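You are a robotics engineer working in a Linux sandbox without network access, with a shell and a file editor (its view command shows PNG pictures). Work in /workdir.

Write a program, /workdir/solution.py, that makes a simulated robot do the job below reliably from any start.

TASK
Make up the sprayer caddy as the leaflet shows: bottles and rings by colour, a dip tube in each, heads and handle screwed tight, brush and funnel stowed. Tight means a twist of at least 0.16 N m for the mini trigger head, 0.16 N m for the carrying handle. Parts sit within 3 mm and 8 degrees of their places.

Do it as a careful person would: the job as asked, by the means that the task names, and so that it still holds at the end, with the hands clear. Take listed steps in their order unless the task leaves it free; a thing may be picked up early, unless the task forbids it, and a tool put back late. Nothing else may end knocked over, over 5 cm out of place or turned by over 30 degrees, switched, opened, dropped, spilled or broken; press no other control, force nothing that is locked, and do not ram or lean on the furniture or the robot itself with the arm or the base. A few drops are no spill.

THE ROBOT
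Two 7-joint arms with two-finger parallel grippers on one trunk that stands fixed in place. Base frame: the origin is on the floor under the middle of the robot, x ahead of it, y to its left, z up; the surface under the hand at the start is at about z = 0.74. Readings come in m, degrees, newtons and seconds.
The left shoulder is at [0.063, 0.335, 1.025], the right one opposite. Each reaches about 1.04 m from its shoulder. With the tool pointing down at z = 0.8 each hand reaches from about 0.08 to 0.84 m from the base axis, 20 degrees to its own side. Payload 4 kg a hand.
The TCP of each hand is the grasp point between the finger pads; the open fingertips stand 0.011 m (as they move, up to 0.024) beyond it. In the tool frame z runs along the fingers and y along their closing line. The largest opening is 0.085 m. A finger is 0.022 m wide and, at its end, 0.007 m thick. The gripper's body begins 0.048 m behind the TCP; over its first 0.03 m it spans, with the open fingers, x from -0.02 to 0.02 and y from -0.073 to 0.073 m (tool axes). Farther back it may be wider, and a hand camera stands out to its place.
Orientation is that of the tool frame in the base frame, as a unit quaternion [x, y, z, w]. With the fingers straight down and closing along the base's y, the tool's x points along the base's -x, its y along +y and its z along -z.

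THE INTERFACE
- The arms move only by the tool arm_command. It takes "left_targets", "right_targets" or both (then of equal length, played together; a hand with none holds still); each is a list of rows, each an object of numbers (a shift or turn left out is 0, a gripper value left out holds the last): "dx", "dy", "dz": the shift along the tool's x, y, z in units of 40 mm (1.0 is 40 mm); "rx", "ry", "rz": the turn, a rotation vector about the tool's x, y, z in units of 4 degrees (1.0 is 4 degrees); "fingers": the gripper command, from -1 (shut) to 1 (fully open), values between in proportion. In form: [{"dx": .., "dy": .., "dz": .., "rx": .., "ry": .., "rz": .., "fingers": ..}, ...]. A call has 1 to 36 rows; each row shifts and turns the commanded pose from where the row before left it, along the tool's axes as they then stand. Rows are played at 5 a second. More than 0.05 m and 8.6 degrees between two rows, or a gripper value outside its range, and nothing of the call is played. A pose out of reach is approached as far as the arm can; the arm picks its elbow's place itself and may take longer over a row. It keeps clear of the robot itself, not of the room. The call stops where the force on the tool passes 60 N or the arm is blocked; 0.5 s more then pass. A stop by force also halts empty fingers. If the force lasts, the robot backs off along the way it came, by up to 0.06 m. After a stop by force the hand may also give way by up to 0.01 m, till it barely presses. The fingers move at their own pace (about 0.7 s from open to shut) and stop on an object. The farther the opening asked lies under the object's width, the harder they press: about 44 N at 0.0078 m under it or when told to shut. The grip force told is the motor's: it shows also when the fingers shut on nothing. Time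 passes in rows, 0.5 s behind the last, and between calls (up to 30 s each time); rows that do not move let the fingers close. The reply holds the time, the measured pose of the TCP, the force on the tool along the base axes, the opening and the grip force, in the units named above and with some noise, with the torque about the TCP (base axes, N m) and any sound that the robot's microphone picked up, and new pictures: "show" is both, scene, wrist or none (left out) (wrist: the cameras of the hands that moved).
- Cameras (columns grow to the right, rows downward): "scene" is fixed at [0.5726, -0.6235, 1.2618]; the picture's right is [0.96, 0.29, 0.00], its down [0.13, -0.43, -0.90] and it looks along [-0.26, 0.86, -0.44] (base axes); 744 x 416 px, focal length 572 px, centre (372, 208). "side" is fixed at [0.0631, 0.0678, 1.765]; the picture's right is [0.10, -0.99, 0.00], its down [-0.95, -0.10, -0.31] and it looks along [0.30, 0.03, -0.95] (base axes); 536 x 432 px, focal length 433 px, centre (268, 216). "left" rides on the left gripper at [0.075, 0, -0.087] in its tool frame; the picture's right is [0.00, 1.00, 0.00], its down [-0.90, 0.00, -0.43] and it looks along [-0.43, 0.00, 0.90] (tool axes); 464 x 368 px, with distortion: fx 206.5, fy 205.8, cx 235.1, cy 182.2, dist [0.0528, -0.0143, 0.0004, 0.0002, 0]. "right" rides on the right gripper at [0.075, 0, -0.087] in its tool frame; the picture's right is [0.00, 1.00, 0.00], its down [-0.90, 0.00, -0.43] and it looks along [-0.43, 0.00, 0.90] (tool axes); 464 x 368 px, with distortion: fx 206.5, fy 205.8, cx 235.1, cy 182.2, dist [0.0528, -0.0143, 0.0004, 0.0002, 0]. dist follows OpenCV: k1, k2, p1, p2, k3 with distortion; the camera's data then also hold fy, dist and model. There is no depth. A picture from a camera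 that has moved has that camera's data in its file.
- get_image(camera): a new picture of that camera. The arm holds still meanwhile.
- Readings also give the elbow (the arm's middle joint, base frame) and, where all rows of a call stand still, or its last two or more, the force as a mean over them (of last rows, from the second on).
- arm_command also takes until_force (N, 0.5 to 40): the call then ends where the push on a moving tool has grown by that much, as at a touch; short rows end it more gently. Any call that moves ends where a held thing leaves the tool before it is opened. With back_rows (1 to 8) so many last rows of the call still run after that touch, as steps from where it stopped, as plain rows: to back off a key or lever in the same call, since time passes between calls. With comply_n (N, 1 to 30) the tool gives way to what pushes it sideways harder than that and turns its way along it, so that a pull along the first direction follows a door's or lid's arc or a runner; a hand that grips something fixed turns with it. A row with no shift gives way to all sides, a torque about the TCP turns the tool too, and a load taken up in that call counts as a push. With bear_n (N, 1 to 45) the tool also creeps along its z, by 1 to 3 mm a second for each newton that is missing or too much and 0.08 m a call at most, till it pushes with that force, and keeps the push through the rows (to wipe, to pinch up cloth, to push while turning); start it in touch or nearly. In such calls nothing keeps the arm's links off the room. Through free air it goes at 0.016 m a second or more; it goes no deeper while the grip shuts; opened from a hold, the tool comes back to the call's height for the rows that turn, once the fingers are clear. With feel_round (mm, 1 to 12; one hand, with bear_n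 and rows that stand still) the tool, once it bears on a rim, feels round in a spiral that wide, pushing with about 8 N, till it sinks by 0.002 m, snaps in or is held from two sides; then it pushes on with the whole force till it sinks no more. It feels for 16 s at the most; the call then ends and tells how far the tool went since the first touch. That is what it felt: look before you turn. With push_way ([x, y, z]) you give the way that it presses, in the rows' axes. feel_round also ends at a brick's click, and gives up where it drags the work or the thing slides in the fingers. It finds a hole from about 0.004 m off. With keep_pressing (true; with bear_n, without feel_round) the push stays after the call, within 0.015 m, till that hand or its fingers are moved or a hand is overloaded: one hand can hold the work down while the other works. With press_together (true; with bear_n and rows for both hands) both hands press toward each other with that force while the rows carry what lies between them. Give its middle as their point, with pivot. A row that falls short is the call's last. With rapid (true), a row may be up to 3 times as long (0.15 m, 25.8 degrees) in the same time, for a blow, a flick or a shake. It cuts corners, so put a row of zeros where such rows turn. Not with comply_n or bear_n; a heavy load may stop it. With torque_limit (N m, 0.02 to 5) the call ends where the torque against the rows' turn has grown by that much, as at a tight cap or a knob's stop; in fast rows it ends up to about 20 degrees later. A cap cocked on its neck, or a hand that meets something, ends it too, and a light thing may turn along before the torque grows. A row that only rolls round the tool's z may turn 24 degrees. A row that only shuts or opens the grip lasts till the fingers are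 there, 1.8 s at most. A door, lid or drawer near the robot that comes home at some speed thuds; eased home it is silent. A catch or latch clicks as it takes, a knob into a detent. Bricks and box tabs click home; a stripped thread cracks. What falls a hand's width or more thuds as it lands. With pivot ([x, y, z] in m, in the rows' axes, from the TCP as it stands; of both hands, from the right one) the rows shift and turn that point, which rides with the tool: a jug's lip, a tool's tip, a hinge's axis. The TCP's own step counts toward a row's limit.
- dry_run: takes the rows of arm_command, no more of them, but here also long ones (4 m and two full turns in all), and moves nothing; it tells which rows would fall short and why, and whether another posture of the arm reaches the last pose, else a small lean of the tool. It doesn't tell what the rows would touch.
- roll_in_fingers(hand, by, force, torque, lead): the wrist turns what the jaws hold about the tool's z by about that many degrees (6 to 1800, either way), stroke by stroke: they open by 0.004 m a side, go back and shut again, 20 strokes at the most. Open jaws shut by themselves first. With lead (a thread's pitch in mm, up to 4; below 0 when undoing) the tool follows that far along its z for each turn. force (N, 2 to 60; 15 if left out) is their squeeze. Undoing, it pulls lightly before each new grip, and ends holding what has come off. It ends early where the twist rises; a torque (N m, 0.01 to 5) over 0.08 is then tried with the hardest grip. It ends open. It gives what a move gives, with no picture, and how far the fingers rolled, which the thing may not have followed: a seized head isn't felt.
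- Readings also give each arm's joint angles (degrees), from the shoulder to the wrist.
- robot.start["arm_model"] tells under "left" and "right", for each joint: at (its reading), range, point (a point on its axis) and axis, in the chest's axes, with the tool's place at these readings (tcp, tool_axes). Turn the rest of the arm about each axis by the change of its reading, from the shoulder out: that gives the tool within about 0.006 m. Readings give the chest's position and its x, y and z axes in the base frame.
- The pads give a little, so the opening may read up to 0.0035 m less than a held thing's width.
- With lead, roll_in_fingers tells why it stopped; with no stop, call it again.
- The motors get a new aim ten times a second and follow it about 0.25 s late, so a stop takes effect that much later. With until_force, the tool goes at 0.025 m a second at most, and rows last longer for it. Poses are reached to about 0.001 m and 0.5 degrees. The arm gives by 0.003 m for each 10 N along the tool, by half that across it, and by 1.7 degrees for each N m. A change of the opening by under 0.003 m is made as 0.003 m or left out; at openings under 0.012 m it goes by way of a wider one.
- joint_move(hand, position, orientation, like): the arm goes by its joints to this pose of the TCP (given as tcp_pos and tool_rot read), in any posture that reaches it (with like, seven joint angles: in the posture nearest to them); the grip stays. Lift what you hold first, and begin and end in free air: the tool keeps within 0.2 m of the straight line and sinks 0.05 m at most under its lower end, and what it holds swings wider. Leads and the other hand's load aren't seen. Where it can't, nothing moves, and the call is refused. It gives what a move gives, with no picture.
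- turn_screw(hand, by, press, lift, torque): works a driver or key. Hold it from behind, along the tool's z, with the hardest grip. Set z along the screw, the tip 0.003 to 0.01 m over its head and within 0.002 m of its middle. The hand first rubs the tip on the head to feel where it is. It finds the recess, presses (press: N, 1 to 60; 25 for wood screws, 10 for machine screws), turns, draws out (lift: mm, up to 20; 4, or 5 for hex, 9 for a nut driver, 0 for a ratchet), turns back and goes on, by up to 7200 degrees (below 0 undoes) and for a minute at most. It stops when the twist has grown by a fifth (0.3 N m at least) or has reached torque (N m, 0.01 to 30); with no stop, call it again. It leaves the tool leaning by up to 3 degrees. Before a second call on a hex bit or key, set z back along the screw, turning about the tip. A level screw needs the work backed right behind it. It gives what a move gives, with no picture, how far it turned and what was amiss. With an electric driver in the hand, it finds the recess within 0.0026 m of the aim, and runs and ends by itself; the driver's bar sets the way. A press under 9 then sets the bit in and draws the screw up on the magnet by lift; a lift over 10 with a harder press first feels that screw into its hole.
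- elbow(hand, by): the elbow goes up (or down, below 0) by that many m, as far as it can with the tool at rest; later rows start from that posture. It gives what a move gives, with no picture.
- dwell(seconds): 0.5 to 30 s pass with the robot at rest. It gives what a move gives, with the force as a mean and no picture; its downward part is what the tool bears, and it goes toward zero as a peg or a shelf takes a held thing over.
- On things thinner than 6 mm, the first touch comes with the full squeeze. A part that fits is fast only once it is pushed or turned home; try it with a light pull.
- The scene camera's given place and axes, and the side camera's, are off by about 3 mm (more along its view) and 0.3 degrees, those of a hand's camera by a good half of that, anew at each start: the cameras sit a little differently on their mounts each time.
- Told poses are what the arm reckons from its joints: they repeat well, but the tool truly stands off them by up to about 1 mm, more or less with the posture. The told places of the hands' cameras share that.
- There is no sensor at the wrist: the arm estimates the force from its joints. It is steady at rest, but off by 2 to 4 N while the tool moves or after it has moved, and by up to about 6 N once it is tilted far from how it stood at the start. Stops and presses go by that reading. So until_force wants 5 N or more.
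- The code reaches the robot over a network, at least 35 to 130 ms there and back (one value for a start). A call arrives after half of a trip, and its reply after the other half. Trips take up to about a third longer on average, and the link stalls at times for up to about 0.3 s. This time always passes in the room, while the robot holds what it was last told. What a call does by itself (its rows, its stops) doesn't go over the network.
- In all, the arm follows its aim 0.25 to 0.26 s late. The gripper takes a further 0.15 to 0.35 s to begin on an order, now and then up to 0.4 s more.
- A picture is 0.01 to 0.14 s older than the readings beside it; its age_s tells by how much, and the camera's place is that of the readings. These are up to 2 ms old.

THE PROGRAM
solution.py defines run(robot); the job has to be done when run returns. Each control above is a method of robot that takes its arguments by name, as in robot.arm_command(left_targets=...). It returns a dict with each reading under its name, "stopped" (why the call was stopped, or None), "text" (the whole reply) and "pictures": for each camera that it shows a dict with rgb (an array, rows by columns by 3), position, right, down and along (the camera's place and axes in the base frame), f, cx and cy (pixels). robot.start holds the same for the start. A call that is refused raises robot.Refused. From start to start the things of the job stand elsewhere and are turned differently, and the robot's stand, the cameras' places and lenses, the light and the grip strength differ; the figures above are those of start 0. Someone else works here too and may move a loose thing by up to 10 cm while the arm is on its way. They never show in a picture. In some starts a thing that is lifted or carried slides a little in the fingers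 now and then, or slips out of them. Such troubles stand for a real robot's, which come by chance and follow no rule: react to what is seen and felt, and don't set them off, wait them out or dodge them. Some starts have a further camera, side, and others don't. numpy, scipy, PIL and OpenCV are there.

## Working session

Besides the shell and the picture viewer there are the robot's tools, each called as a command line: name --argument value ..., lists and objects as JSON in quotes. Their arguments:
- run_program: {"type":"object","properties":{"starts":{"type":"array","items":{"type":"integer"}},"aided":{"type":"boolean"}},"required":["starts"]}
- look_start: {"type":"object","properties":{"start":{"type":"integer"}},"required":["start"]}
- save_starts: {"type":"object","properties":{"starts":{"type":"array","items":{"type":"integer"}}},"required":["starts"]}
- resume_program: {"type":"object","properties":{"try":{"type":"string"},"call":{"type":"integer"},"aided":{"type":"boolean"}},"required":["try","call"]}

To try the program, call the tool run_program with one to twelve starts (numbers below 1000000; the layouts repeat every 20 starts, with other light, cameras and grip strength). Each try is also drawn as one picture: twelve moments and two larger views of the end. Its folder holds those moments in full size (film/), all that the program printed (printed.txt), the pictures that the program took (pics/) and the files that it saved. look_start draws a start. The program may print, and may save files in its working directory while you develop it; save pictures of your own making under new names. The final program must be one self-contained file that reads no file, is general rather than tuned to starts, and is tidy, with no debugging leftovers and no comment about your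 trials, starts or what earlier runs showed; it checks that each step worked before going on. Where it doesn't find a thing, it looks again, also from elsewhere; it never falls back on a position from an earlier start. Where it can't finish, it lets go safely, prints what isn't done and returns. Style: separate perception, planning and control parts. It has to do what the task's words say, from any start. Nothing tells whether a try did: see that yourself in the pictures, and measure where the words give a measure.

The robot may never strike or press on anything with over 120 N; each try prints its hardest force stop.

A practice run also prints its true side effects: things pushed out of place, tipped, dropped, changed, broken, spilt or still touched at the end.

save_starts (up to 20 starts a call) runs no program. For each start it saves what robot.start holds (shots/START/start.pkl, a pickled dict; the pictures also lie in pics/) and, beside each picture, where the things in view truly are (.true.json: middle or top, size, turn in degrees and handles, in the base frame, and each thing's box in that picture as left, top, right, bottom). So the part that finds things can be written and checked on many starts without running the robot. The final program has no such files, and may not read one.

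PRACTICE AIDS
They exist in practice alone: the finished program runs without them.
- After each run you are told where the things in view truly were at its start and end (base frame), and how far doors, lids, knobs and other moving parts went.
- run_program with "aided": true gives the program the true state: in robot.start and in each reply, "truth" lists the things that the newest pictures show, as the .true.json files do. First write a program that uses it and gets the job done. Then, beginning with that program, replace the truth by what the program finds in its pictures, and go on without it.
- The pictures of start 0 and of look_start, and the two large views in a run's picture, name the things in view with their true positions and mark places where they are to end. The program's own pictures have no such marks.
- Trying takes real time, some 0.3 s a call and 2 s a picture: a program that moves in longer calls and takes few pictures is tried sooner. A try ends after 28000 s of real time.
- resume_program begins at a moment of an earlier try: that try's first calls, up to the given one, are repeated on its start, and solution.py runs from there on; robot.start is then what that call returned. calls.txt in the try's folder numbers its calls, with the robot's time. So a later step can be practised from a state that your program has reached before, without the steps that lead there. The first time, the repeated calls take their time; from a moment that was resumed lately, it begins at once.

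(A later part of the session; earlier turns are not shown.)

```bash
cd /workdir; wc -l src/*.py; cat src/f3_skills.py
```

```text
   103 src/a_geometry.py
   176 src/b1_solids.py
   243 src/b2_parts.py
   299 src/c1_vision.py
   282 src/c2_find.py
   221 src/c3_scene.py
   103 src/d_arm.py
   186 src/e1_space.py
    91 src/e2_grasps.py
   284 src/e3_plan.py
   110 src/f1_body.py
   119 src/f2_moves.py
   332 src/f3_skills.py
   195 src/g_job.py
  2744 total
# ======================================================================================
# Control: taking, passing, fitting and tightening parts
# ======================================================================================

SQUEEZE = 0.008         # how far under a part's width the fingers are told to close
TOUCH = 7.0             # the push, in newtons, that counts as having arrived on something
HOLD_DOWN = 18.0        # the push that keeps the caddy from turning along with a tight thread
TIGHT = 0.4             # the twist reading, in N m, to which threads are tightened; it has an error of up to 0.2


class Moved(Exception):
    """Something is not where it was when the step was planned."""


def aligned(place, seat, turns):
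    """The seat, spun about its axis as near to a part's present pose as the part's symmetry allows."""
    R = swing(place[:3, 2], seat[:3, 2]) @ place[:3, :3]
    if turns:
        R = turn(Z, wrap(heading(seat[:3, 0]) - heading(R[:, 0]), 360 / turns)) @ R
    return pose(seat[:3, 3], R)


def tap_offsets(first_way, done, count):
    """Sideways shifts at which to try for a mouth: the aim itself, then on outward from where the last tries ended."""
    circles = ((0.8 * MM, 6), (1.55 * MM, 12), (2.3 * MM, 12))
    offsets = [radius * turn(Z, 360 * (k // 2) / n + 180 * (k % 2)) @ first_way for radius, n in circles for k in range(n)]
    first = done - done // count
    return [np.zeros(3)] + [offsets[(first + k) % len(offsets)] for k in range(count - 1)]


class Hands:
    """The skills. Each one checks its result and raises Trouble or Moved where it falls short."""

    def __init__(self, body, scene, pilot):
        self.body, self.scene, self.pilot = body, scene, pilot
        self.grasp = None       # with which the part is held
        self.hold = None
        self.doubts = 0         # how often that hold has given reason to take the part anew
        self.target = None      # the stop that a hand is working at
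        self.misses = []        # the tool poses of those at which it has failed

    def planner(self, part, least_room=1.5 * MM):
        return Planner(self.body.arms, self.scene.things, self.scene.wall,
                       {hand: self.body.joints(hand) for hand in HANDS}, part, least_room, self.misses)

    def held(self, part):
        """The grasp as it is now, after what the pictures showed."""
        return Grasp(invert(part.pose), self.grasp.width, self.grasp.cost, self.grasp.final)

    def review(self, views, focus, reach=0.05):
        gone = self.scene.review(views, focus, reach) if views else []
        if gone:
            raise Moved(", ".join(thing.name for thing in gone))

    def close_on(self, hand, grasp):
        self.body.grip(hand, grasp.width - SQUEEZE)
        return self.body.holds(hand) and -5 * MM < self.body.opening(hand) - grasp.width < 3 * MM

    def measure(self, part, view):
        if self.scene.measure_load(part, view, self.hold).support <= Hold.LEAST_SUPPORT:
            self.doubts += 1
            raise Trouble(f"the {part.name} is not in the hand as it should be")
        if part.kind in ("ring", "handle") and self.grasp.final and self.tipped(part):
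            self.doubts += 2
            raise Trouble(f"the {part.name} has tipped in the fingers")

    def tipped(self, part):
        return angle_between(self.grasp.tool[2, :3], part.pose[:3, 2]) > 8

    def grip_resting(self, part, stop, least_room):
        """Closes a hand on a resting part, and looks at it on the way."""
        hand, spin, self.target = stop.hand, invert(part.pose) @ stop.place, stop
        self.pilot.park(OTHER[hand])
        self.body.grip(hand, stop.opening)
        views = self.pilot.overlook(hand, stop.backed_off, stop.tool[:3, 3])
        self.review(views, part.centre)
        for _ in range(3):
            stop.place = part.pose @ spin
            self.pilot.travel(hand, stop.backed_off)
            views.append(self.pilot.look(hand))
            self.review(views, part.centre)
            if difference(part, stop.place, part.pose) < 4 * MM:
                break
        stop.place = part.pose @ spin
        if not self.planner(part, least_room - 1.2 * MM).complete(stop, stop.rise, [stop.way]):
            raise Moved(part.name)
        if abs(self.body.opening(hand) - stop.opening) > 2 * MM:
            self.body.grip(hand, stop.opening)
        self.pilot.creep(hand, stop.backed_off)
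        self.body.move(hand, stop.tool, step=0.005, until_force=TOUCH)
        if gap(self.body.tool(hand), stop.tool) > 2.5 * MM or not self.close_on(hand, stop.grasp):
            self.let_go(hand, stop.opening)
            raise Trouble(f"the {hand} hand did not get hold of the {part.name}")
        self.grasp = stop.grasp

    def take(self, part, stop, least_room):
        hand = stop.hand
        self.grip_resting(part, stop, least_room)
        part.pose, part.hand = invert(self.body.tool(hand)) @ stop.place, hand
        part.pose[1, 3] = invert(stop.grasp.tool)[1, 3]
        self.hold, self.doubts = Hold(part.pose, SURE if stop.place[2, 2] > 0.9999 else UNSURE), 0
        self.pilot.creep(hand, stop.lifted, stop.clear)
        self.measure(part, self.pilot.look(hand))

    def let_go(self, hand, opening, distance=BACK_OFF):
        self.body.grip(hand, opening)
        self.pilot.creep(hand, advanced(self.body.tool(hand), -distance))

    def hand_over(self, part, meeting):
        giver, taker, grasp = part.hand, meeting.taker, meeting.grasp
        self.doubts += 1
        self.pilot.park(taker)
        self.pilot.travel(giver, meeting.place @ invert(part.pose))
        self.body.grip(taker, grasp.width + 0.014)
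        tool = meeting.place @ grasp.tool
        afar = self.pilot.look_from(taker, [tool @ pose([-aside, 0, -back]) for aside in (0.06, 0.03, 0) for back in (0.07, 0.09)])
        views = [afar] if afar else []
        self.pilot.travel(taker, advanced(tool, -BACK_OFF))
        sighting = self.scene.measure_offered(part, views + [self.pilot.look(taker)])
        self.pilot.check_load(giver)
        if not sighting.credible:
            raise Trouble(f"the {taker} hand does not see the {part.name} where it is held out")
        place = self.body.tool(giver) @ sighting.thing.pose
        tool = place @ grasp.tool
        self.pilot.creep(taker, advanced(tool, -BACK_OFF))
        self.pilot.creep(taker, tool)
        if not self.close_on(taker, grasp):
            self.let_go(taker, grasp.width + 0.014)
            raise Trouble(f"the {taker} hand did not get hold of the {part.name}")
        part.pose, part.hand = invert(grasp.tool), taker
        opening, self.grasp, self.hold, self.doubts = self.grasp.width + 0.014, grasp, Hold(part.pose, UNSURE), 0
        self.let_go(giver, opening, BACK_OFF + 0.02)
        self.pilot.park(giver)
        self.measure(part, self.pilot.look(taker))

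    def set_down(self, part, stop):
        hand, self.target = stop.hand, stop
        self.pilot.park(OTHER[hand])
        self.review(self.pilot.overlook(hand, stop.clear, stop.place[:3, 3]), stop.place[:3, 3])
        self.pilot.travel(hand, stop.clear)
        self.scene.measure_load(part, self.pilot.look(hand), self.hold)
        tool = stop.place @ invert(part.pose)
        self.pilot.creep(hand, shifted(tool, 8 * MM * Z))
        self.body.move(hand, shifted(tool, -5 * MM * Z), step=1.2 * MM, until_force=TOUCH)
        self.pilot.check_load(hand)
        part.pose, part.hand = stop.place, None
        self.let_go(hand, stop.opening)

    def put_away(self, part):
        """Leaves a held part on the table in a steady pose; failing that as it hangs, and failing that on what is under it."""
        self.doubts += 1
        hand, planner = part.hand, self.planner(part, 0.0)
        if self.doubts < 6:
            stop = cheapest(stop for stops in planner.set_downs([(hand, self.held(part))]) for stop in stops.values())
            if stop:
                return self.set_down(part, stop)
        tool = self.body.tool(hand)
        tool = shifted(tool, (TABLE - self.pilot.posture(hand).lowest(tool)) * Z)
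        if self.doubts < 8:
            tool = shifted(tool, (planner.free_spots(1)[0] - carry(tool, part.centre)) * [1, 1, 0])
            self.pilot.park(OTHER[hand])
            self.pilot.travel(hand, shifted(tool, 0.03 * Z))
        self.body.move(hand, shifted(tool, -0.01 * Z), step=1.5 * MM, until_force=TOUCH)
        self.release(part)
        return self.let_go(hand, min(WIDEST, self.body.opening(hand) + 0.02))

    def release(self, part):
        """Notes that a part has left the hand for a place that is still to be found."""
        part.pose, part.hand = self.body.tool(part.hand) @ part.pose, None
        self.scene.lose(part)

    def line_up(self, part, slot, stop):
        """Brings the part to just over its slot's mouth; returns the tool pose at which it will be in."""
        hand, mouth = stop.hand, self.scene.seat(slot)[:3, 3] + slot.fit.depth * Z
        self.pilot.park(OTHER[hand])
        views = self.pilot.overlook(hand, stop.clear, mouth)
        self.review(views, self.scene.one("caddy").centre, 0)

        def aim():
            seat = shifted(self.scene.aim(slot, views), slot.fit.slide * Z)
            stop.place = aligned(stop.place, seat, 4 * (slot.kind == "bottle"))
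            stop.grasp = self.held(part)

        aim()
        self.pilot.travel(hand, stop.clear)
        self.pilot.creep(hand, shifted(stop.lifted, 2 * MM * Z))
        for _ in range(3):
            views.append(self.pilot.look(hand))
            before = stop.tool
            self.review(views, self.scene.one("caddy").centre, 0)
            self.measure(part, views[-1])
            aim()
            if gap(before, stop.tool) < 2.5 * MM and turn_between(before, stop.tool) < 2:
                break
            self.pilot.creep(hand, stop.lifted)

    def press_in(self, part, slot, stop):
        """Lowers the part into its slot, tapping round the mouth where it does not go in at once; False if it never does."""
        hand, fit = stop.hand, slot.fit
        height = fit.depth - fit.slide + 3 * MM
        beyond = 0 if fit.slide else -3 * MM
        for offset in tap_offsets(unit(stop.tool[:3, 0] * [1, 1, 0]), slot.taps, fit.taps):
            levels = [height]
            while levels[-1] > beyond:
                slow = levels[-1] > height - 8 * MM or levels[-1] < 9 * MM
                levels.append(max(beyond, levels[-1] - (1.3 * MM if slow else 4 * MM)))
            poses = [shifted(stop.tool, offset + level * Z) for level in levels]
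            self.body.move(hand, poses[0], until_force=GUARD)
            self.body.play(hand, poses, until_force=TOUCH)
            self.pilot.check_load(hand)
            height = self.body.tool(hand)[2, 3] - stop.tool[2, 3]
            if height < fit.slack:
                return True
            slot.taps += 1
            height += 2 * MM
            self.body.move(hand, shifted(self.body.tool(hand), 2 * MM * Z))
        return False

    def sits_square(self, part, stop):
        """Whether a part that has met its slot's rim has kept its pose in the fingers."""
        self.scene.measure_load(part, self.pilot.look(stop.hand), self.hold)
        self.doubts += self.tipped(part)
        return not self.tipped(part)

    def fit(self, part, slot, stop):
        hand, taps, self.target = stop.hand, slot.taps, stop
        self.line_up(part, slot, stop)
        if not (self.press_in(part, slot, stop) and (slot.taps == taps or slot.kind != "ring" or self.sits_square(part, stop))):
            self.doubts += 1
            self.pilot.creep(hand, stop.lifted, stop.clear)
            raise Trouble(f"the {slot.name} does not go in")
        place = self.body.tool(hand) @ part.pose
        self.scene.put_in(slot, part, place)
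        self.finish(slot, stop, place[:3, 3])

    def finish(self, slot, stop, axis_point):
        """Tightens the part if it has a thread, lets go of it and sees whether it sits as it should."""
        hand = stop.hand
        try:
            if slot.fit.thread:
                self.tighten(slot, hand, axis_point)
            slot.done = True
        finally:
            self.body.relax(hand)
            self.let_go(hand, stop.opening)
        views, caddy = [self.pilot.look(hand)], self.scene.one("caddy")
        self.review(views, caddy.centre, 0)
        if not self.scene.inspect(slot, views) and not slot.fit.thread:
            views = self.pilot.scan_round(slot.part.centre)
            self.review(views, caddy.centre, 0)
            if not self.scene.inspect(slot, views):
                self.scene.lose(slot.part)
                slot.part, slot.done = None, False
                raise Trouble(f"the {slot.name} does not sit as it should")

    def retighten(self, slot):
        """Takes hold of a part that has been left loose on its thread, and goes on."""
        part = slot.part
        views = self.pilot.scan_round(part.centre, part.centre[2] + 0.12)
        self.review(views, self.scene.one("caddy").centre, 0)
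        self.scene.inspect(slot, views)
        planner = self.planner(part)
        stop = cheapest(planner.stops([node for node in planner.nodes if node[1].final], [part.pose], 5 * MM).values())
        if not stop:
            raise Trouble(f"no way to get hold of the {slot.name}")
        self.grip_resting(part, stop, 1.5 * MM)
        self.finish(slot, stop, stop.place[:3, 3])

    def free_turn(self, hand, axis_point, way, most):
        """How far the hand can turn about an upright axis: anticlockwise from above (way 1) or clockwise (way -1)."""
        arm, space, tool = self.body.arms[hand], self.pilot.space(hand), self.body.tool(hand)
        q, free = self.body.joints(hand), 0
        while free < most:
            postures = arm.follow(q, [turned(tool, Z, way * (free + more), axis_point) for more in (5, 10)])
            if (postures is None or arm.margin(postures[-1]) < min(0, arm.margin(q))
                    or space.elbow_room(postures[-1:])[0] < min(0.012, space.elbow_room(q[None])[0])):
                break
            q, free = postures[-1], free + 10
        return min(free, most)

    def wind(self, slot, hand, axis_point, degrees, step, **options):
        """Turns the hand clockwise along the slot's thread."""
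        aim, before = self.body.aims[hand], heading(self.body.tool(hand)[:3, 0])
        angles = np.linspace(0, degrees, 1 + int(np.ceil(degrees / step)))[1:]
        poses = [shifted(turned(aim, Z, -angle, axis_point), -slot.fit.thread * angle / slot.fit.winding * Z) for angle in angles]
        self.body.play(hand, poses, still=2, **options)
        angle = (before - heading(self.body.tool(hand)[:3, 0]) + 10) % 360 - 10
        slot.wound += angle
        slot.spin -= angle

    def regrip(self, hand, axis_point):
        """Opens wide, goes back by half a turn and grips again."""
        if self.free_turn(hand, axis_point, 1, 180) < 180:
            raise Trouble(f"the {hand} hand cannot turn back for a new grip")
        tool = self.body.tool(hand)
        tool = pose([*axis_point[:2], tool[2, 3]], swing(tool[:3, 2], -Z) @ tool[:3, :3])
        self.body.relax(hand)
        self.body.grip(hand, WIDEST)
        self.body.move(hand, tool)
        if not self.body.play(hand, [turned(tool, Z, angle, axis_point) for angle in np.linspace(0, 180, 25)[1:]]):
            raise Trouble(f"the {hand} hand met something while it turned back")
        if not self.close_on(hand, self.grasp):
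            raise Trouble(f"the {hand} hand lost its grip")

    def tighten(self, slot, hand, axis_point):
        """Screws the slot's part down until the twist stays well over that of its free turning.

        It runs down in long strokes. The last of the way goes in small steps, while the hand holds the caddy down.
        """
        idle, high, wary_until = [], 0, 0.0
        if slot.wound:
            self.body.rest(hand)
            idle.append(self.body.twist(hand))
        while high < 2:
            free, to_go = self.free_turn(hand, axis_point, -1, 250), slot.fit.winding - slot.wound
            if to_go < -800:
                raise Trouble(f"the {slot.name} does not get tight")
            if free < 20:
                self.regrip(hand, axis_point)
                continue
            if to_go > 65 and slot.wound >= wary_until:
                self.wind(slot, hand, axis_point, min(free, to_go - 60, 250 if idle else 40), 7.5, bear_n=12, torque_limit=0.35)
                stopped = bool(self.body.readings["stopped"])
                idle += [self.body.twist(hand)] * (not idle or not stopped)
                wary_until = slot.wound + 60 * stopped
            else:
                if self.body.push(hand) < HOLD_DOWN - 7:
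                    self.body.play(hand, [], still=4, bear_n=HOLD_DOWN)
                near = self.body.twist(hand) - np.median(idle) > TIGHT / 2 or abs(wrap(to_go)) < 15
                self.wind(slot, hand, axis_point, 4 if near else 10, 4, bear_n=HOLD_DOWN)
            rise = self.body.twist(hand) - np.median(idle)
            high = high + 1 + (rise > 1.7 * TIGHT) if rise > TIGHT else 0
```

```bash
cd /workdir; cat src/c3_scene.py
```

```text
# ======================================================================================
# Perception: what is on the table, kept up to date
# ======================================================================================

FIXED = ("unseen", "neighbours", "leaflet")
PERCHES = dict(tube=10 * MM, brush=8 * MM, funnel=8 * MM, head=11 * MM)      # heights in the rack or on a peg
SURE = (0.7, 0.4, 0.25), (0.3, 0.8, 0.5)      # how well (mm, degrees) the pose in the hand of a part that stood is known
UNSURE = (1.2, 0.4, 1.0), (0.7, 3.0, 1.5)     # and that of one that lay, was handed over or has slid


@dataclass
class Hold:
    """What is known of a part's pose in the hand from the way it was taken."""
    pose: np.ndarray
    spread: tuple
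    tolerance: float = 3.0      # pixels by which the part may be off in the next picture without having slid
    LEAST_SUPPORT = 0.42


def upright(T, height):
    return pose([*T[:2, 3], height], swing(T[:3, 2], Z) @ T[:3, :3])


def settle(thing):
    """Puts a thing back on what it rests on, so that errors of height and tilt do not add up from fit to fit."""
    floors = [TABLE + height for height in (0, PERCHES.get(thing.kind, 0)) if abs(thing.pose[2, 3] - TABLE - height) < 4 * MM]
    if floors and angle_between(thing.pose[:3, 2], Z) < 4 and thing.kind != "funnel":
        thing.pose = upright(thing.pose, floors[0])
    else:
        thing.pose = shifted(thing.pose, max(0, TABLE - carry(thing.pose, thing.shape.corners)[:, 2].min()) * Z)
    return thing


class Scene:
    """The things that are known, and how far the caddy has been made up."""

    def __init__(self, wall):
        self.wall = wall
        self.things = [make("unseen", pose([0, 0, TABLE]))]
        self.last_seen = []     # things that are no longer where they were
        self.slots = [Slot(kind, pocket) for kind in FITS for pocket in (POCKETS if kind in ("bottle", *ON_BOTTLE) else [None])]

    def one(self, kind):
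        return next((thing for thing in self.things if thing.kind == kind), None)

    def others(self, *things):
        return [thing for thing in self.things if thing not in things]

    def load(self, hand):
        return next((thing for thing in self.things if thing.hand == hand), None)

    @property
    def seated(self):
        return [slot.part for slot in self.slots if slot.part]

    @property
    def resting(self):
        return [thing for thing in self.things if not thing.hand]

    def loose(self, kind, colour=None):
        return [thing for thing in self.others(*self.seated) if (thing.kind, thing.colour) == (kind, colour)]

    def slot(self, kind, pocket):
        return next(slot for slot in self.slots if (slot.kind, slot.pocket) == (kind, pocket))

    def area(self, centre=(0.5, 0.1), reach=1.0):
        """The corners of the part of the table that lies round a point."""
        return np.clip(np.array(centre)[:2] + [[-reach], [reach]], [0.21, -0.32], [0.92, self.wall])

    def seat(self, slot):
        """The pose of a part that has just been set into the slot."""
        return self.one("caddy").pose @ pose([*slot.spot, slot.height])

    def reseat(self):
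        """Lets the parts in the caddy follow it."""
        for slot in self.slots:
            if slot.part:
                slot.part.pose = self.seat(slot) @ pose(-slot.fit.thread * slot.done * Z, turn(Z, slot.spin))

    def made_up(self, place):
        """The caddy together with what has been put in, as one thing."""
        parts = [(slot.kind, slot.colour, (*slot.spot, slot.height - slot.fit.thread * slot.done), slot.spin)
                 for slot in self.slots if slot.part]
        return Thing("caddy", made_up_shape(tuple(parts)), place)

    def put_in(self, slot, part, place):
        slot.part, slot.wound, part.hand = part, 0.0, None
        slot.spin = heading((invert(self.seat(slot)) @ place)[:3, 0])
        if slot.kind == "bottle":
            slot.spin -= wrap(slot.spin, 90)
        self.reseat()

    def lose(self, thing):
        """Forgets a thing's place; the parts in the caddy go with it."""
        self.things = self.others(thing, *self.seated * (thing.kind == "caddy"))
        self.last_seen.append(thing)

    def add(self, thing):
        self.things.append(settle(make(thing.kind, thing.pose, thing.colour)))
        if thing.kind == "caddy":
            self.things += self.seated
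            self.reseat()
        elif thing.kind == "rack" and not self.one("neighbours"):
            self.things.append(make("neighbours", thing.pose))

    def usual_places(self, kind):
        rack = self.one("rack")
        places = np.array([rack.pose @ pose(np.array(place) * MM) for place in RACK_PLACES.get(kind, []) if rack])
        return places[is_vacant(make(kind, np.eye(4)), places, self.things)] if len(places) else []

    def find(self, views, kind, colour=None, area=None, fallen=False):
        """Searches the views for one more thing of a kind, and adds it if the sighting that is returned is credible.

        A fallen thing may have come to rest on others, at any angle, or in one of its own slots.
        """
        thing = self.made_up(np.eye(4)) if kind == "caddy" else make(kind, np.eye(4), colour)
        guesses, floors = list(self.usual_places(kind)), [TABLE + 4 * MM * (kind == "head")]
        if fallen and self.one("caddy"):
            floors += [TABLE + height for height in (0.035, 0.06, 0.085, 0.11)]
            guesses += [self.seat(slot) for slot in self.slots if (slot.kind, slot.colour, slot.part) == (kind, colour, None)]
        for place in self.usual_places(kind) if kind != "funnel" else ():
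            sighting = examine(Evidence(views, self.things), thing.at(place), (3, 3, 0.7), 0.01)
            if sighting.credible:
                break
        else:
            sighting = search(views, self.things, thing, self.area() if area is None else area, floors, guesses, fallen)
        if sighting.credible:
            self.add(sighting.thing)
        return sighting

    def recheck(self, thing, views, near):
        """Tells whether a resting thing may still be there. Good views of it, or a clear shift, correct its pose."""
        if thing.kind == "caddy":
            self.reseat()
        evidence = Evidence(views, self.others(thing))
        trusted = near and (stands(thing) or len(views) > 1)
        sighting = examine(evidence, thing.at(thing.pose), *freedom(thing))
        if sighting.in_sight and (sighting.support < 0.62 or (trusted and thing.kind == "head")):
            sighting = polish(evidence, sighting, *freedom(thing), tries=2 * (sighting.support < 0.62))
        if sighting.in_sight and not sighting.credible and thing.kind == "caddy":
            sighting = examine(Evidence(views, self.others(thing, *self.seated)), self.made_up(thing.pose), *freedom(thing))
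        shift = carry(sighting.thing.pose, thing.shape.centre) - thing.centre
        if sighting.credible and (trusted or np.linalg.norm(shift[:2]) > 5 * MM):
            thing.pose = sighting.thing.pose
            settle(thing)
            self.reseat()
        return sighting.credible or not sighting.in_sight

    def review(self, views, focus, reach=0.05):
        """Fits the things round a point anew and glances at the others; those that have gone are lost and returned."""
        gone = []
        for thing in self.others(*self.seated):
            if thing.hand or thing.kind in FIXED:
                continue
            near = thing.shape.distance(carry(invert(thing.pose), [focus]))[0] <= reach
            if not near:
                if len(views) > 1 or thing.kind in ("tube", "brush") or not views[0].covers(*views[0].project(thing.centre), 10):
                    continue
                match, seen = Evidence(views, self.others(thing)).match(thing, thing.pose[None])
                if seen[0] < 0.4 or match[0] > -0.25:
                    continue
            if not self.recheck(thing, views, near):
                gone.append(thing)
        for thing in gone:
            self.lose(thing)
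        return gone

    def measure_load(self, part, view, hold):
        """Fits a held part in its hand. It is near the pose in which it was taken, unless it has slid since."""
        evidence = Evidence([view], self.others(part))
        down = np.abs(view.tools[part.hand][2, :3]) * [1, 0, 1]
        pinch = (fingertip(view.openings[part.hand]) - 5 * MM) * Z

        def after_slide(T):
            return examine(evidence, part.at(T, part.hand), np.hypot(0.5, 4 * down), (0.7, 10, 1), pinch)

        best = examine(evidence, part.at(hold.pose, part.hand), *hold.spread, blurs=(2, 1.3, 0.9, 0.7))
        slid = after_slide(part.pose)
        if best.support < 0.55 or view.shift(part, (slid if slid.quality > best.quality + 0.04 else best).thing) > hold.tolerance:
            starts = np.array([shifted(turned(part.pose, Y, angle, pinch), drop * down)
                               for angle in range(-60, 61, 4) for drop in (0, 4 * MM, 8 * MM, 14 * MM)])
            starts = distinct(part, starts[np.argsort(-evidence.match(part, starts)[0])], 2.5 * MM, 8)
            slid = max([slid] + [after_slide(T) for T in starts], key=lambda option: option.quality + 0.02 * (option is slid))
            if view.shift(part, slid.thing) > hold.tolerance and slid.quality > best.quality - 0.03:
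                best, hold.pose, hold.spread = slid, slid.thing.pose, UNSURE
        if best.support > Hold.LEAST_SUPPORT:
            part.pose, hold.tolerance = best.thing.pose, 1.6
        return best

    def measure_offered(self, part, views):
        """Fits a held part as the other hand's camera sees it, and returns that sighting."""
        evidence, spread = Evidence(views, self.others(part)), (3, min(6, np.degrees(0.004 / part.shape.radius)))
        sighting = examine(evidence, part.at(part.pose, part.hand), *spread, blurs=(4, 3, 2, 1.3, 0.9, 0.7))
        return polish(evidence, sighting, *spread, tries=2 + 5 * (sighting.support < 0.65))

    def aim(self, slot, views):
        """The slot's seat as the views show it. A bottle has play in its pocket, and so has the tube in the bottle."""
        self.reseat()
        seat = self.seat(slot)
        if slot.kind in ON_BOTTLE:
            stack = [other.part for other in self.slots if other.pocket == slot.pocket and other.part]
            unknowns = [Unknown(part, (1.0, 1.0, 0.7), (0.01, 0.01, 1.5)) for part in stack]
            fit_edges(unknowns, views, self.things, blurs=(2, 1.3, 0.9, 0.7))
            shares = [dict(bottle=1.0, ring=0.5, tube=2.0)[part.kind] for part in stack]
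            seat[:2, 3] = np.average([part.pose[:2, 3] for part in stack], axis=0, weights=shares)
            self.reseat()
        return seat

    def inspect(self, slot, views):
        """Tells whether the slot's part is seen where it belongs. Of a screwed part, it also measures the spin."""
        self.reseat()
        part, evidence = slot.part, Evidence(views, self.others(slot.part))
        spread = (1.5, 1.5, 2), (1.5, 1.5, 8 if slot.fit.thread else 2)
        sighting = examine(evidence, part.at(part.pose), *spread)
        if slot.fit.thread and sighting.support < 0.55:
            sighting = max((examine(evidence, part.at(part.pose @ spin), *spread) for spin in spins(0)), key=lambda s: s.support)
        found = sighting.thing.pose
        if slot.fit.thread and sighting.credible:
            slot.spin = heading((invert(self.seat(slot)) @ found)[:3, 0])
            self.reseat()
        return sighting.support > 0.45 and gap(found, part.pose) < 4 * MM and angle_between(found[:3, 2], Z) < 7
```

```bash
cd /workdir; cat src/g_job.py src/f1_body.py src/f2_moves.py
```

```text
# ======================================================================================
# The job
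# ======================================================================================

class Job:
    """Fills the caddy's slots in the leaflet's order."""

    PATIENCE = 8        # failures after which a slot is given up

    def __init__(self, robot):
        self.body = Body(robot)
        self.scene = Scene(self.nearest_wall())
        self.pilot = Pilot(self.body, self.scene)
        self.hands = Hands(self.body, self.scene, self.pilot)
        self.slot = None        # the one that is being worked on
        self.sought = []        # lost things that have been looked for

    def nearest_wall(self):
        """The wall on the left can be no nearer than the left arm stands at the start."""
        hand = carry(self.body.tool("left"), whole_hand(WIDEST).corners)[:, 1].max()
        arm = self.body.arms["left"].balls(self.body.joints("left"))[0][:, 1].max() + Arm.GIRTH
        return max(hand, arm, self.body.arms["left"].shoulder[1] + 0.12) + 5 * MM

    def wanted(self, kind, colour):
        """How many things of a kind and colour the job needs but has not found."""
        needed = sum((slot.kind, slot.colour) == (kind, colour) and not slot.part for slot in self.scene.slots)
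        return (needed if kind in FITS else 1) - len(self.scene.loose(kind, colour))

    def find_all(self, views, kind, colour=None, **where):
        """Searches the views for what is wanted of a kind; if they fall short, returns the best false trail."""
        while self.wanted(kind, colour) > 0:
            sighting = self.scene.find(views, kind, colour, **where)
            if not sighting.credible:
                return sighting
        return None

    def survey(self):
        scene = self.scene
        fixed = [self.body.view(camera, picture) for camera, picture in self.body.robot.start["pictures"].items()
                 if camera not in HANDS]
        views = self.pilot.scan_table()
        for hand in HANDS:
            own = [view for view in views if view.hand == hand]
            error = self.body.calibrate(hand, sorted(own, key=lambda view: view.pose[2, 2])[:2])
            for view in own:
                view.pose = view.pose @ error
        scene.wall = find_wall(views) or scene.wall
        scene.things = scene.others(scene.one("unseen"))
        self.find_all(views, "caddy")
        self.find_all(views + fixed, "leaflet", area=np.array([[0.65, -0.15], [1.0, 0.45]]))
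        for kind in ("rack", "board"):
            self.find_all(views, kind)
        for kind, colour in itertools.product(("bottle", "ring"), POCKETS):
            self.find_all(views + fixed * (kind == "bottle"), kind, colour)
        for kind in ("handle", "tube", "brush"):
            self.find_all(views, kind)
        board = scene.one("board")
        views = [view for view in views if view.hand == "right"]
        if board:
            along = board.pose[:3, 0] * np.sign(board.pose[0, 0])
            stations = (0.12, PITCHED), (0.06, FACING), (-0.06, FACING), (-0.17, FACING)
            views += self.pilot.scan("right", [(*(board.centre + offset * along)[:2], 0.9, lean) for offset, lean in stations])
        self.find_all(views, "funnel")
        if board:
            self.find_all(views, "head", area=np.clip(board.centre[:2] + [[-0.28, -0.14], [0.28, 0.14]], *scene.area()))

    def hunt(self, kind, colour):
        """Looks for what is missing: round where it was last, all over the table, and closely at what looked most like it."""
        scene = self.scene

        def look_round(point, reach, fallen):
            views, area = self.pilot.scan_round(point), scene.area(point, reach)
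            if self.find_all(views, kind, colour, area=area) and fallen:
                self.find_all(views, kind, colour, area=scene.area(point, 0.1), fallen=True)

        for old in [thing for thing in scene.last_seen if (thing.kind, thing.colour) == (kind, colour)]:
            if self.wanted(kind, colour) > 0:
                look_round(old.centre, 0.16, kind in FITS)
        if self.wanted(kind, colour) > 0:
            trail = self.find_all(self.pilot.scan_table(), kind, colour)
            if trail and trail.in_sight:
                look_round(trail.thing.centre, 0.08, kind in FITS)
        if self.wanted(kind, colour) <= 0:
            scene.last_seen = [thing for thing in scene.last_seen if (thing.kind, thing.colour) != (kind, colour)]

    def catch_up(self):
        """Looks for what has gone from its place, so that the hands can keep clear of it."""
        while news := [thing for thing in self.scene.last_seen if thing not in self.sought]:
            self.sought += [thing for thing in news if thing.name == news[0].name]
            self.hunt(news[0].kind, news[0].colour)
        if not self.scene.one("caddy"):
            self.hunt("caddy", None)
        if not self.scene.one("caddy"):
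            raise Trouble("the caddy is nowhere to be seen")

    def choose(self, slots):
        """The slot, part and plan to go on with, and the least room that the plan leaves."""
        for least_room, detours in ((1.5 * MM, False), (1.5 * MM, True), (0.3 * MM, True), (-1 * MM, True)):
            best = Plan(), None, None
            for slot in slots if slots[0].colour else slots[:1]:
                for part in self.scene.loose(slot.kind, slot.colour):
                    plan = self.hands.planner(part, least_room).plan(slot, self.scene.seat(slot), detours=detours)
                    best = min(best, (plan, slot, part), key=lambda option: option[0].cost)
                    if best[0].cost < (2.3 if part.pose[2, 2] < 0.9 else 0.8):
                        return *best, least_room
            if best[0].start:
                return *best, least_room
        raise Trouble(f"no way to take and fit the {slots[0].name}")

    def carry_on(self, slot, part):
        """Takes a held part one step nearer to its slot. One that is held badly is put down, to be taken anew."""
        for least_room in (1.5 * MM, 0.0) if self.hands.doubts < 2 else ():
            step = self.hands.planner(part, least_room).plan(slot, self.scene.seat(slot), self.hands.held(part)).step
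            if isinstance(step, Meeting):
                return self.hands.hand_over(part, step)
            if step:
                return self.hands.fit(part, slot, step) if step.in_slot else self.hands.set_down(part, step)
        slot.failures += 0.5
        return self.hands.put_away(part)

    def advance(self, slots):
        """One step towards filling one of the slots, which are all of a kind."""
        part = self.scene.load("left") or self.scene.load("right")
        if not part:
            slots = sorted(slots, key=lambda slot: (not slot.part, slot.failures))
            self.slot = slots[0]
        self.catch_up()
        if part:
            return self.carry_on(self.slot, part)
        if self.slot.part:
            return self.hands.retighten(self.slot)
        if not self.scene.loose(self.slot.kind, self.slot.colour):
            self.hunt(self.slot.kind, self.slot.colour)
        plan, self.slot, part, least_room = self.choose(slots)
        return self.hands.take(part, plan.start, least_room)

    def recover(self):
        """Sorts out what the hands hold after a step that failed, and looks whether things still stand as they did."""
        target, self.hands.target = self.hands.target, None
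        for hand in HANDS:
            self.body.rest(hand)
            if self.scene.load(hand) and not self.body.holds(hand):
                self.hands.release(self.scene.load(hand))
                target = None
            elif self.body.holds(hand) and not self.scene.load(hand):
                self.hands.let_go(hand, min(WIDEST, self.body.opening(hand) + 0.014))
        if target:
            self.hands.misses.append(target.tool)
            if not self.scene.load(target.hand):
                self.scene.review(self.pilot.scan_round(target.tool[:3, 3]), target.tool[:3, 3], 0.1)

    def attempt(self, step, *arguments):
        """Runs a step and returns how much of a failure it was, from 0 to 1."""
        try:
            step(*arguments)
            return 0.0
        except Moved as moved:
            print(f"Not where it was: {moved}.")
            return 0.5
        except Exception as trouble:
            print(f"Trouble: {trouble}.")
            if step != self.recover:
                self.attempt(self.recover)
            return 1.0

    def open_slots(self, kind):
        """The slots of a kind that are still worth a try and have all that goes under them."""
        slots = self.scene.slots
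        return [slot for k, slot in enumerate(slots) if slot.kind == kind and not slot.done and slot.failures < self.PATIENCE
                and all(other.done for other in slots[:k] if slot.pocket and other.pocket == slot.pocket)]

    def empty_hands(self):
        for hand, _ in itertools.product(HANDS, range(10)):
            if self.scene.load(hand):
                self.attempt(self.hands.put_away, self.scene.load(hand))

    def run(self):
        if self.attempt(self.survey):
            self.attempt(self.survey)
        for kind in FITS:
            while slots := self.open_slots(kind):
                failure = self.attempt(self.advance, slots)
                for slot in [self.slot] if self.slot in slots else slots:
                    slot.failures += failure
                if self.slot.failures >= self.PATIENCE:
                    self.empty_hands()
        for hand in HANDS:
            self.attempt(self.pilot.park, hand)
        undone = [slot.name for slot in self.scene.slots if not slot.done]
        print("Not done: " + ", ".join(undone) + "." if undone else "The caddy is made up.")


def run(robot):
    cv2.setNumThreads(1)
    Job(robot).run()
# ======================================================================================
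# Control: the robot's calls
# ======================================================================================

class Trouble(Exception):
    """A step did not go as planned."""


class Body:
    """The robot's arms, grippers and cameras, with their latest readings."""

    ROW = dict(dx=0.04, dy=0.04, dz=0.04, rx=4.0, ry=4.0, rz=4.0)     # the units of a row
    GIVE = 0.33 * MM                                                   # of the arm along the tool, for each newton

    def __init__(self, robot):
        self.robot, self.readings = robot, robot.start
        self.arms = {hand: Arm(robot.start["arm_model"][hand], robot.start) for hand in HANDS}
        self.mounts = {hand: np.eye(4) for hand in HANDS}
        self.aims = {hand: self.tool(hand) for hand in HANDS}
        self.table_colours = {}

    def tool(self, hand):
        return pose(self.readings[f"{hand}_tcp_pos"], Rotation.from_quat(self.readings[f"{hand}_tool_rot"]).as_matrix())

    def joints(self, hand):
        return np.array(self.readings[f"{hand}_joint angles"])

    def opening(self, hand):
        return min(self.readings[f"{hand}_opening"], WIDEST)

    def twist(self, hand):
        """The torque that works against a tightening turn."""
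        return self.readings[f"{hand}_torque"][2]

    def push(self, hand):
        return self.readings[f"{hand}_force"][2]

    def holds(self, hand):
        return self.readings[f"{hand}_grasp_force"] > 6 and self.opening(hand) > 0.7 * MM

    def command(self, hand, rows, **options):
        """Plays rows of any number; False if something stopped them."""
        for first in range(0, len(rows), 36):
            self.readings = self.robot.arm_command(**{f"{hand}_targets": rows[first:first + 36]}, **options)
            if self.readings["stopped"]:
                return False
        return True

    def track(self, hand, goal, pressing=False):
        """Keeps track of the commanded pose, from which the next rows count. The arm stands a little off it."""
        tool = self.tool(hand)
        if pressing:
            self.aims[hand] = pose([*goal[:2, 3], tool[2, 3] - self.GIVE * self.push(hand)],
                                   turn(Z, heading(tool[:3, 0]) - heading(goal[:3, 0])) @ goal[:3, :3])
        elif self.readings["stopped"] or gap(goal, tool) > 1.5 * MM or turn_between(goal, tool) > 1:
            self.aims[hand] = tool
        else:
            self.aims[hand] = blend(goal, tool, 0.3)

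    def play(self, hand, poses, still=0, **options):
        """Moves the tool through poses, one row each, and then waits for some rows."""
        rows, poses = [], [self.aims[hand], *poses]
        for A, B in zip(poses, poses[1:]):
            step = invert(A) @ B
            amounts = [*step[:3, 3], *np.degrees(rotation_vector(step[:3, :3]))]
            rows.append({name: float(amount / size) for (name, size), amount in zip(self.ROW.items(), amounts)})
        arrived = self.command(hand, rows + [dict(dx=0.0)] * still, **options)
        self.track(hand, poses[-1], "bear_n" in options)
        return arrived

    def move(self, hand, *stops, step=0.045, **options):
        """Moves the tool in straight lines through the stops."""
        poses = [T for A, B in zip([self.aims[hand], *stops], stops) for T in line(A, B, step)]
        return self.play(hand, poses, **options)

    def move_joints(self, hand, leg):
        goal = leg.poses[-1]
        try:
            self.readings = self.robot.joint_move(hand=hand, position=goal[:3, 3].tolist(), like=leg.joints.tolist(),
                                                  orientation=Rotation.from_matrix(goal[:3, :3]).as_quat().tolist())
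        except self.robot.Refused:
            return self.move(hand, *leg.poses)
        self.track(hand, goal)
        return not self.readings["stopped"]

    def grip(self, hand, opening):
        self.command(hand, [dict(fingers=float(np.clip(2 * opening / WIDEST - 1, -1, 1)))])

    def rest(self, hand):
        self.play(hand, [], still=2)

    def relax(self, hand):
        """Ends a push or a twist."""
        self.move(hand, self.tool(hand))

    def view(self, camera, picture):
        view = View(picture, self.mounts.get(camera, np.eye(4)), camera if camera in HANDS else None,
                    {hand: self.tool(hand) for hand in HANDS}, {hand: self.opening(hand) for hand in HANDS},
                    self.table_colours.get(camera))
        self.table_colours[camera] = view.table_colour
        return view

    def look(self, camera):
        return self.view(camera, self.robot.get_image(camera=camera)["pictures"][camera])

    def calibrate(self, hand, views):
        """Corrects the hand camera's place, also in the views that are given."""
        error = mount_error(views)
        self.mounts[hand] = self.mounts[hand] @ error
        return error
# ======================================================================================
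# Control: getting about and looking round
# ======================================================================================

GUARD = 12.0        # the push, in newtons, at which a move among the things gives up
PITCHED = turn(Y, -25) @ FACING         # the hand's camera looks straight down


class Pilot:
    """Moves the hands along planned routes and takes the pictures that the scene needs."""

    def __init__(self, body, scene):
        self.body, self.scene = body, scene

    def posture(self, hand):
        return Posture(self.body.joints(hand), self.body.tool(hand), self.body.opening(hand), self.scene.load(hand))

    def space(self, hand):
        arm, other = self.body.arms[OTHER[hand]], self.posture(OTHER[hand])
        return Space(self.body.arms[hand], self.scene.resting + other.bodies(), self.scene.wall,
                     np.vstack([arm.balls(other.joints)[0], arm.trunk]))

    def check_load(self, hand):
        part = self.scene.load(hand)
        if part and not self.body.holds(hand):
            raise Trouble(f"the {part.name} slipped out of the {hand} hand")

    def creep(self, hand, *stops, still=0):
        """A straight move that gives up at a touch."""
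        arrived = self.body.move(hand, *stops, step=0.01, still=still, until_force=GUARD)
        self.check_load(hand)
        if not arrived:
            raise Trouble(f"the {hand} hand met something on its way")

    def route(self, hand, goal):
        return Router(self.space(hand), self.posture(hand), goal).find()

    def follow(self, hand, legs):
        posture = self.posture(hand)
        for leg in legs:
            start, end = self.body.tool(hand), leg.poses[-1]
            if leg.joints is not None:
                arrived = self.body.move_joints(hand, leg)
            elif posture.lowest(end) < min(OPEN_AIR, posture.lowest(start) + 0.02):
                arrived = self.body.move(hand, end, step=0.01, until_force=GUARD)
            else:
                arrived = self.body.move(hand, end, step=0.03 if posture.lowest(start) < OPEN_AIR else 0.045)
            self.check_load(hand)
            if not arrived or gap(self.body.tool(hand), end) > 0.01:
                raise Trouble(f"the {hand} hand was held up on its way")

    def travel(self, hand, goal):
        legs = self.route(hand, goal)
        if legs is None and self.posture(hand).lowest(self.body.tool(hand)) < OPEN_AIR:
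            self.creep(hand, shifted(self.body.tool(hand), 0.04 * Z))
            legs = self.route(hand, goal)
        if legs is None:
            raise Trouble(f"no free route for the {hand} hand")
        self.follow(hand, legs)

    def park(self, hand):
        if gap(self.body.tool(hand), PARKED[hand]) > 0.01:
            self.travel(hand, PARKED[hand])

    def look(self, hand):
        self.body.rest(hand)
        self.check_load(hand)
        return self.body.look(hand)

    def look_from(self, hand, tools):
        """A view from the first of the tool poses that the hand can get to; None if there is none."""
        space, posture = self.space(hand), self.posture(hand)
        q, margins = self.body.arms[hand].solve(tools)
        for T, usable in zip(tools, (margins > 2) & (space.elbow_room(q) > 0.012)):
            if usable and space.carrying(T, posture.opening, posture.load) > Router.MARGIN:
                legs = self.route(hand, T)
                if legs is not None:
                    self.follow(hand, legs)
                    return self.look(hand)
        return None

    def overlook(self, hand, tool, point):
        """Views (one or none) from straight above a point, with the hand turned as it will be for its work there."""
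        aside = (point - carry(tool, CAMERA[:3, 3])) * [1, 1, 0]
        rise = max(0.02, OPEN_AIR + 0.005 - self.posture(hand).lowest(tool))
        view = self.look_from(hand, [shifted(tool, share * aside + (rise + more) * Z)
                                     for share in (1, 0.6, 0) for more in (0, 0.03, 0.06)])
        return [view] if view else []

    def scan(self, hand, stations):
        """Views from those of the stations (x, y, z, rotation) that the hand can get to, or near to."""
        views = []
        for *place, rotation in stations:
            inward = unit([0.45 - place[0], self.body.arms[hand].shoulder[1] / 2 - place[1], 0])
            views.append(self.look_from(hand, [pose(place + pull * inward + rise * Z, rotation)
                                               for pull in (0, 0.04, 0.08) for rise in (0, 0.03, 0.06)]))
        return [view for view in views if view]

    def scan_table(self):
        """Views of the whole table from both hands, which also calibrate their cameras."""
        left = min(0.33, self.scene.wall - 0.1)
        stations = dict(left=[(0.375, left, 1.02, FACING), (0.49, left, 1.0, PITCHED), (0.49, 0.18, 1.0, PITCHED), (0.375, 0.18, 1.02, FACING)],
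                        right=[(0.375, -0.22, 1.02, FACING), (0.51, -0.22, 1.0, PITCHED), (0.51, -0.02, 1.0, PITCHED), (0.375, -0.02, 1.02, FACING)])
        views = []
        for hand in HANDS:
            self.park(OTHER[hand])
            if not self.scene.load(hand):
                self.body.grip(hand, WIDEST)
            views += self.scan(hand, stations[hand])
        return views

    def scan_round(self, point, height=0.95):
        """Views of the table round a point from the nearer hand, or the one that is empty."""
        hand = min(HANDS, key=lambda hand: abs(self.body.arms[hand].shoulder[1] - point[1]) + 0.3 * bool(self.scene.load(hand)))
        self.park(OTHER[hand])
        if not self.scene.load(hand):
            self.body.grip(hand, WIDEST)
        x, y = np.clip(point[:2], [0.3, -0.25], [0.62, self.scene.wall - 0.12])
        return self.scan(hand, [(x + dx, y + dy, height, FACING) for dx, dy in ((-0.07, -0.06), (0.03, 0.0), (-0.07, 0.06))])
```

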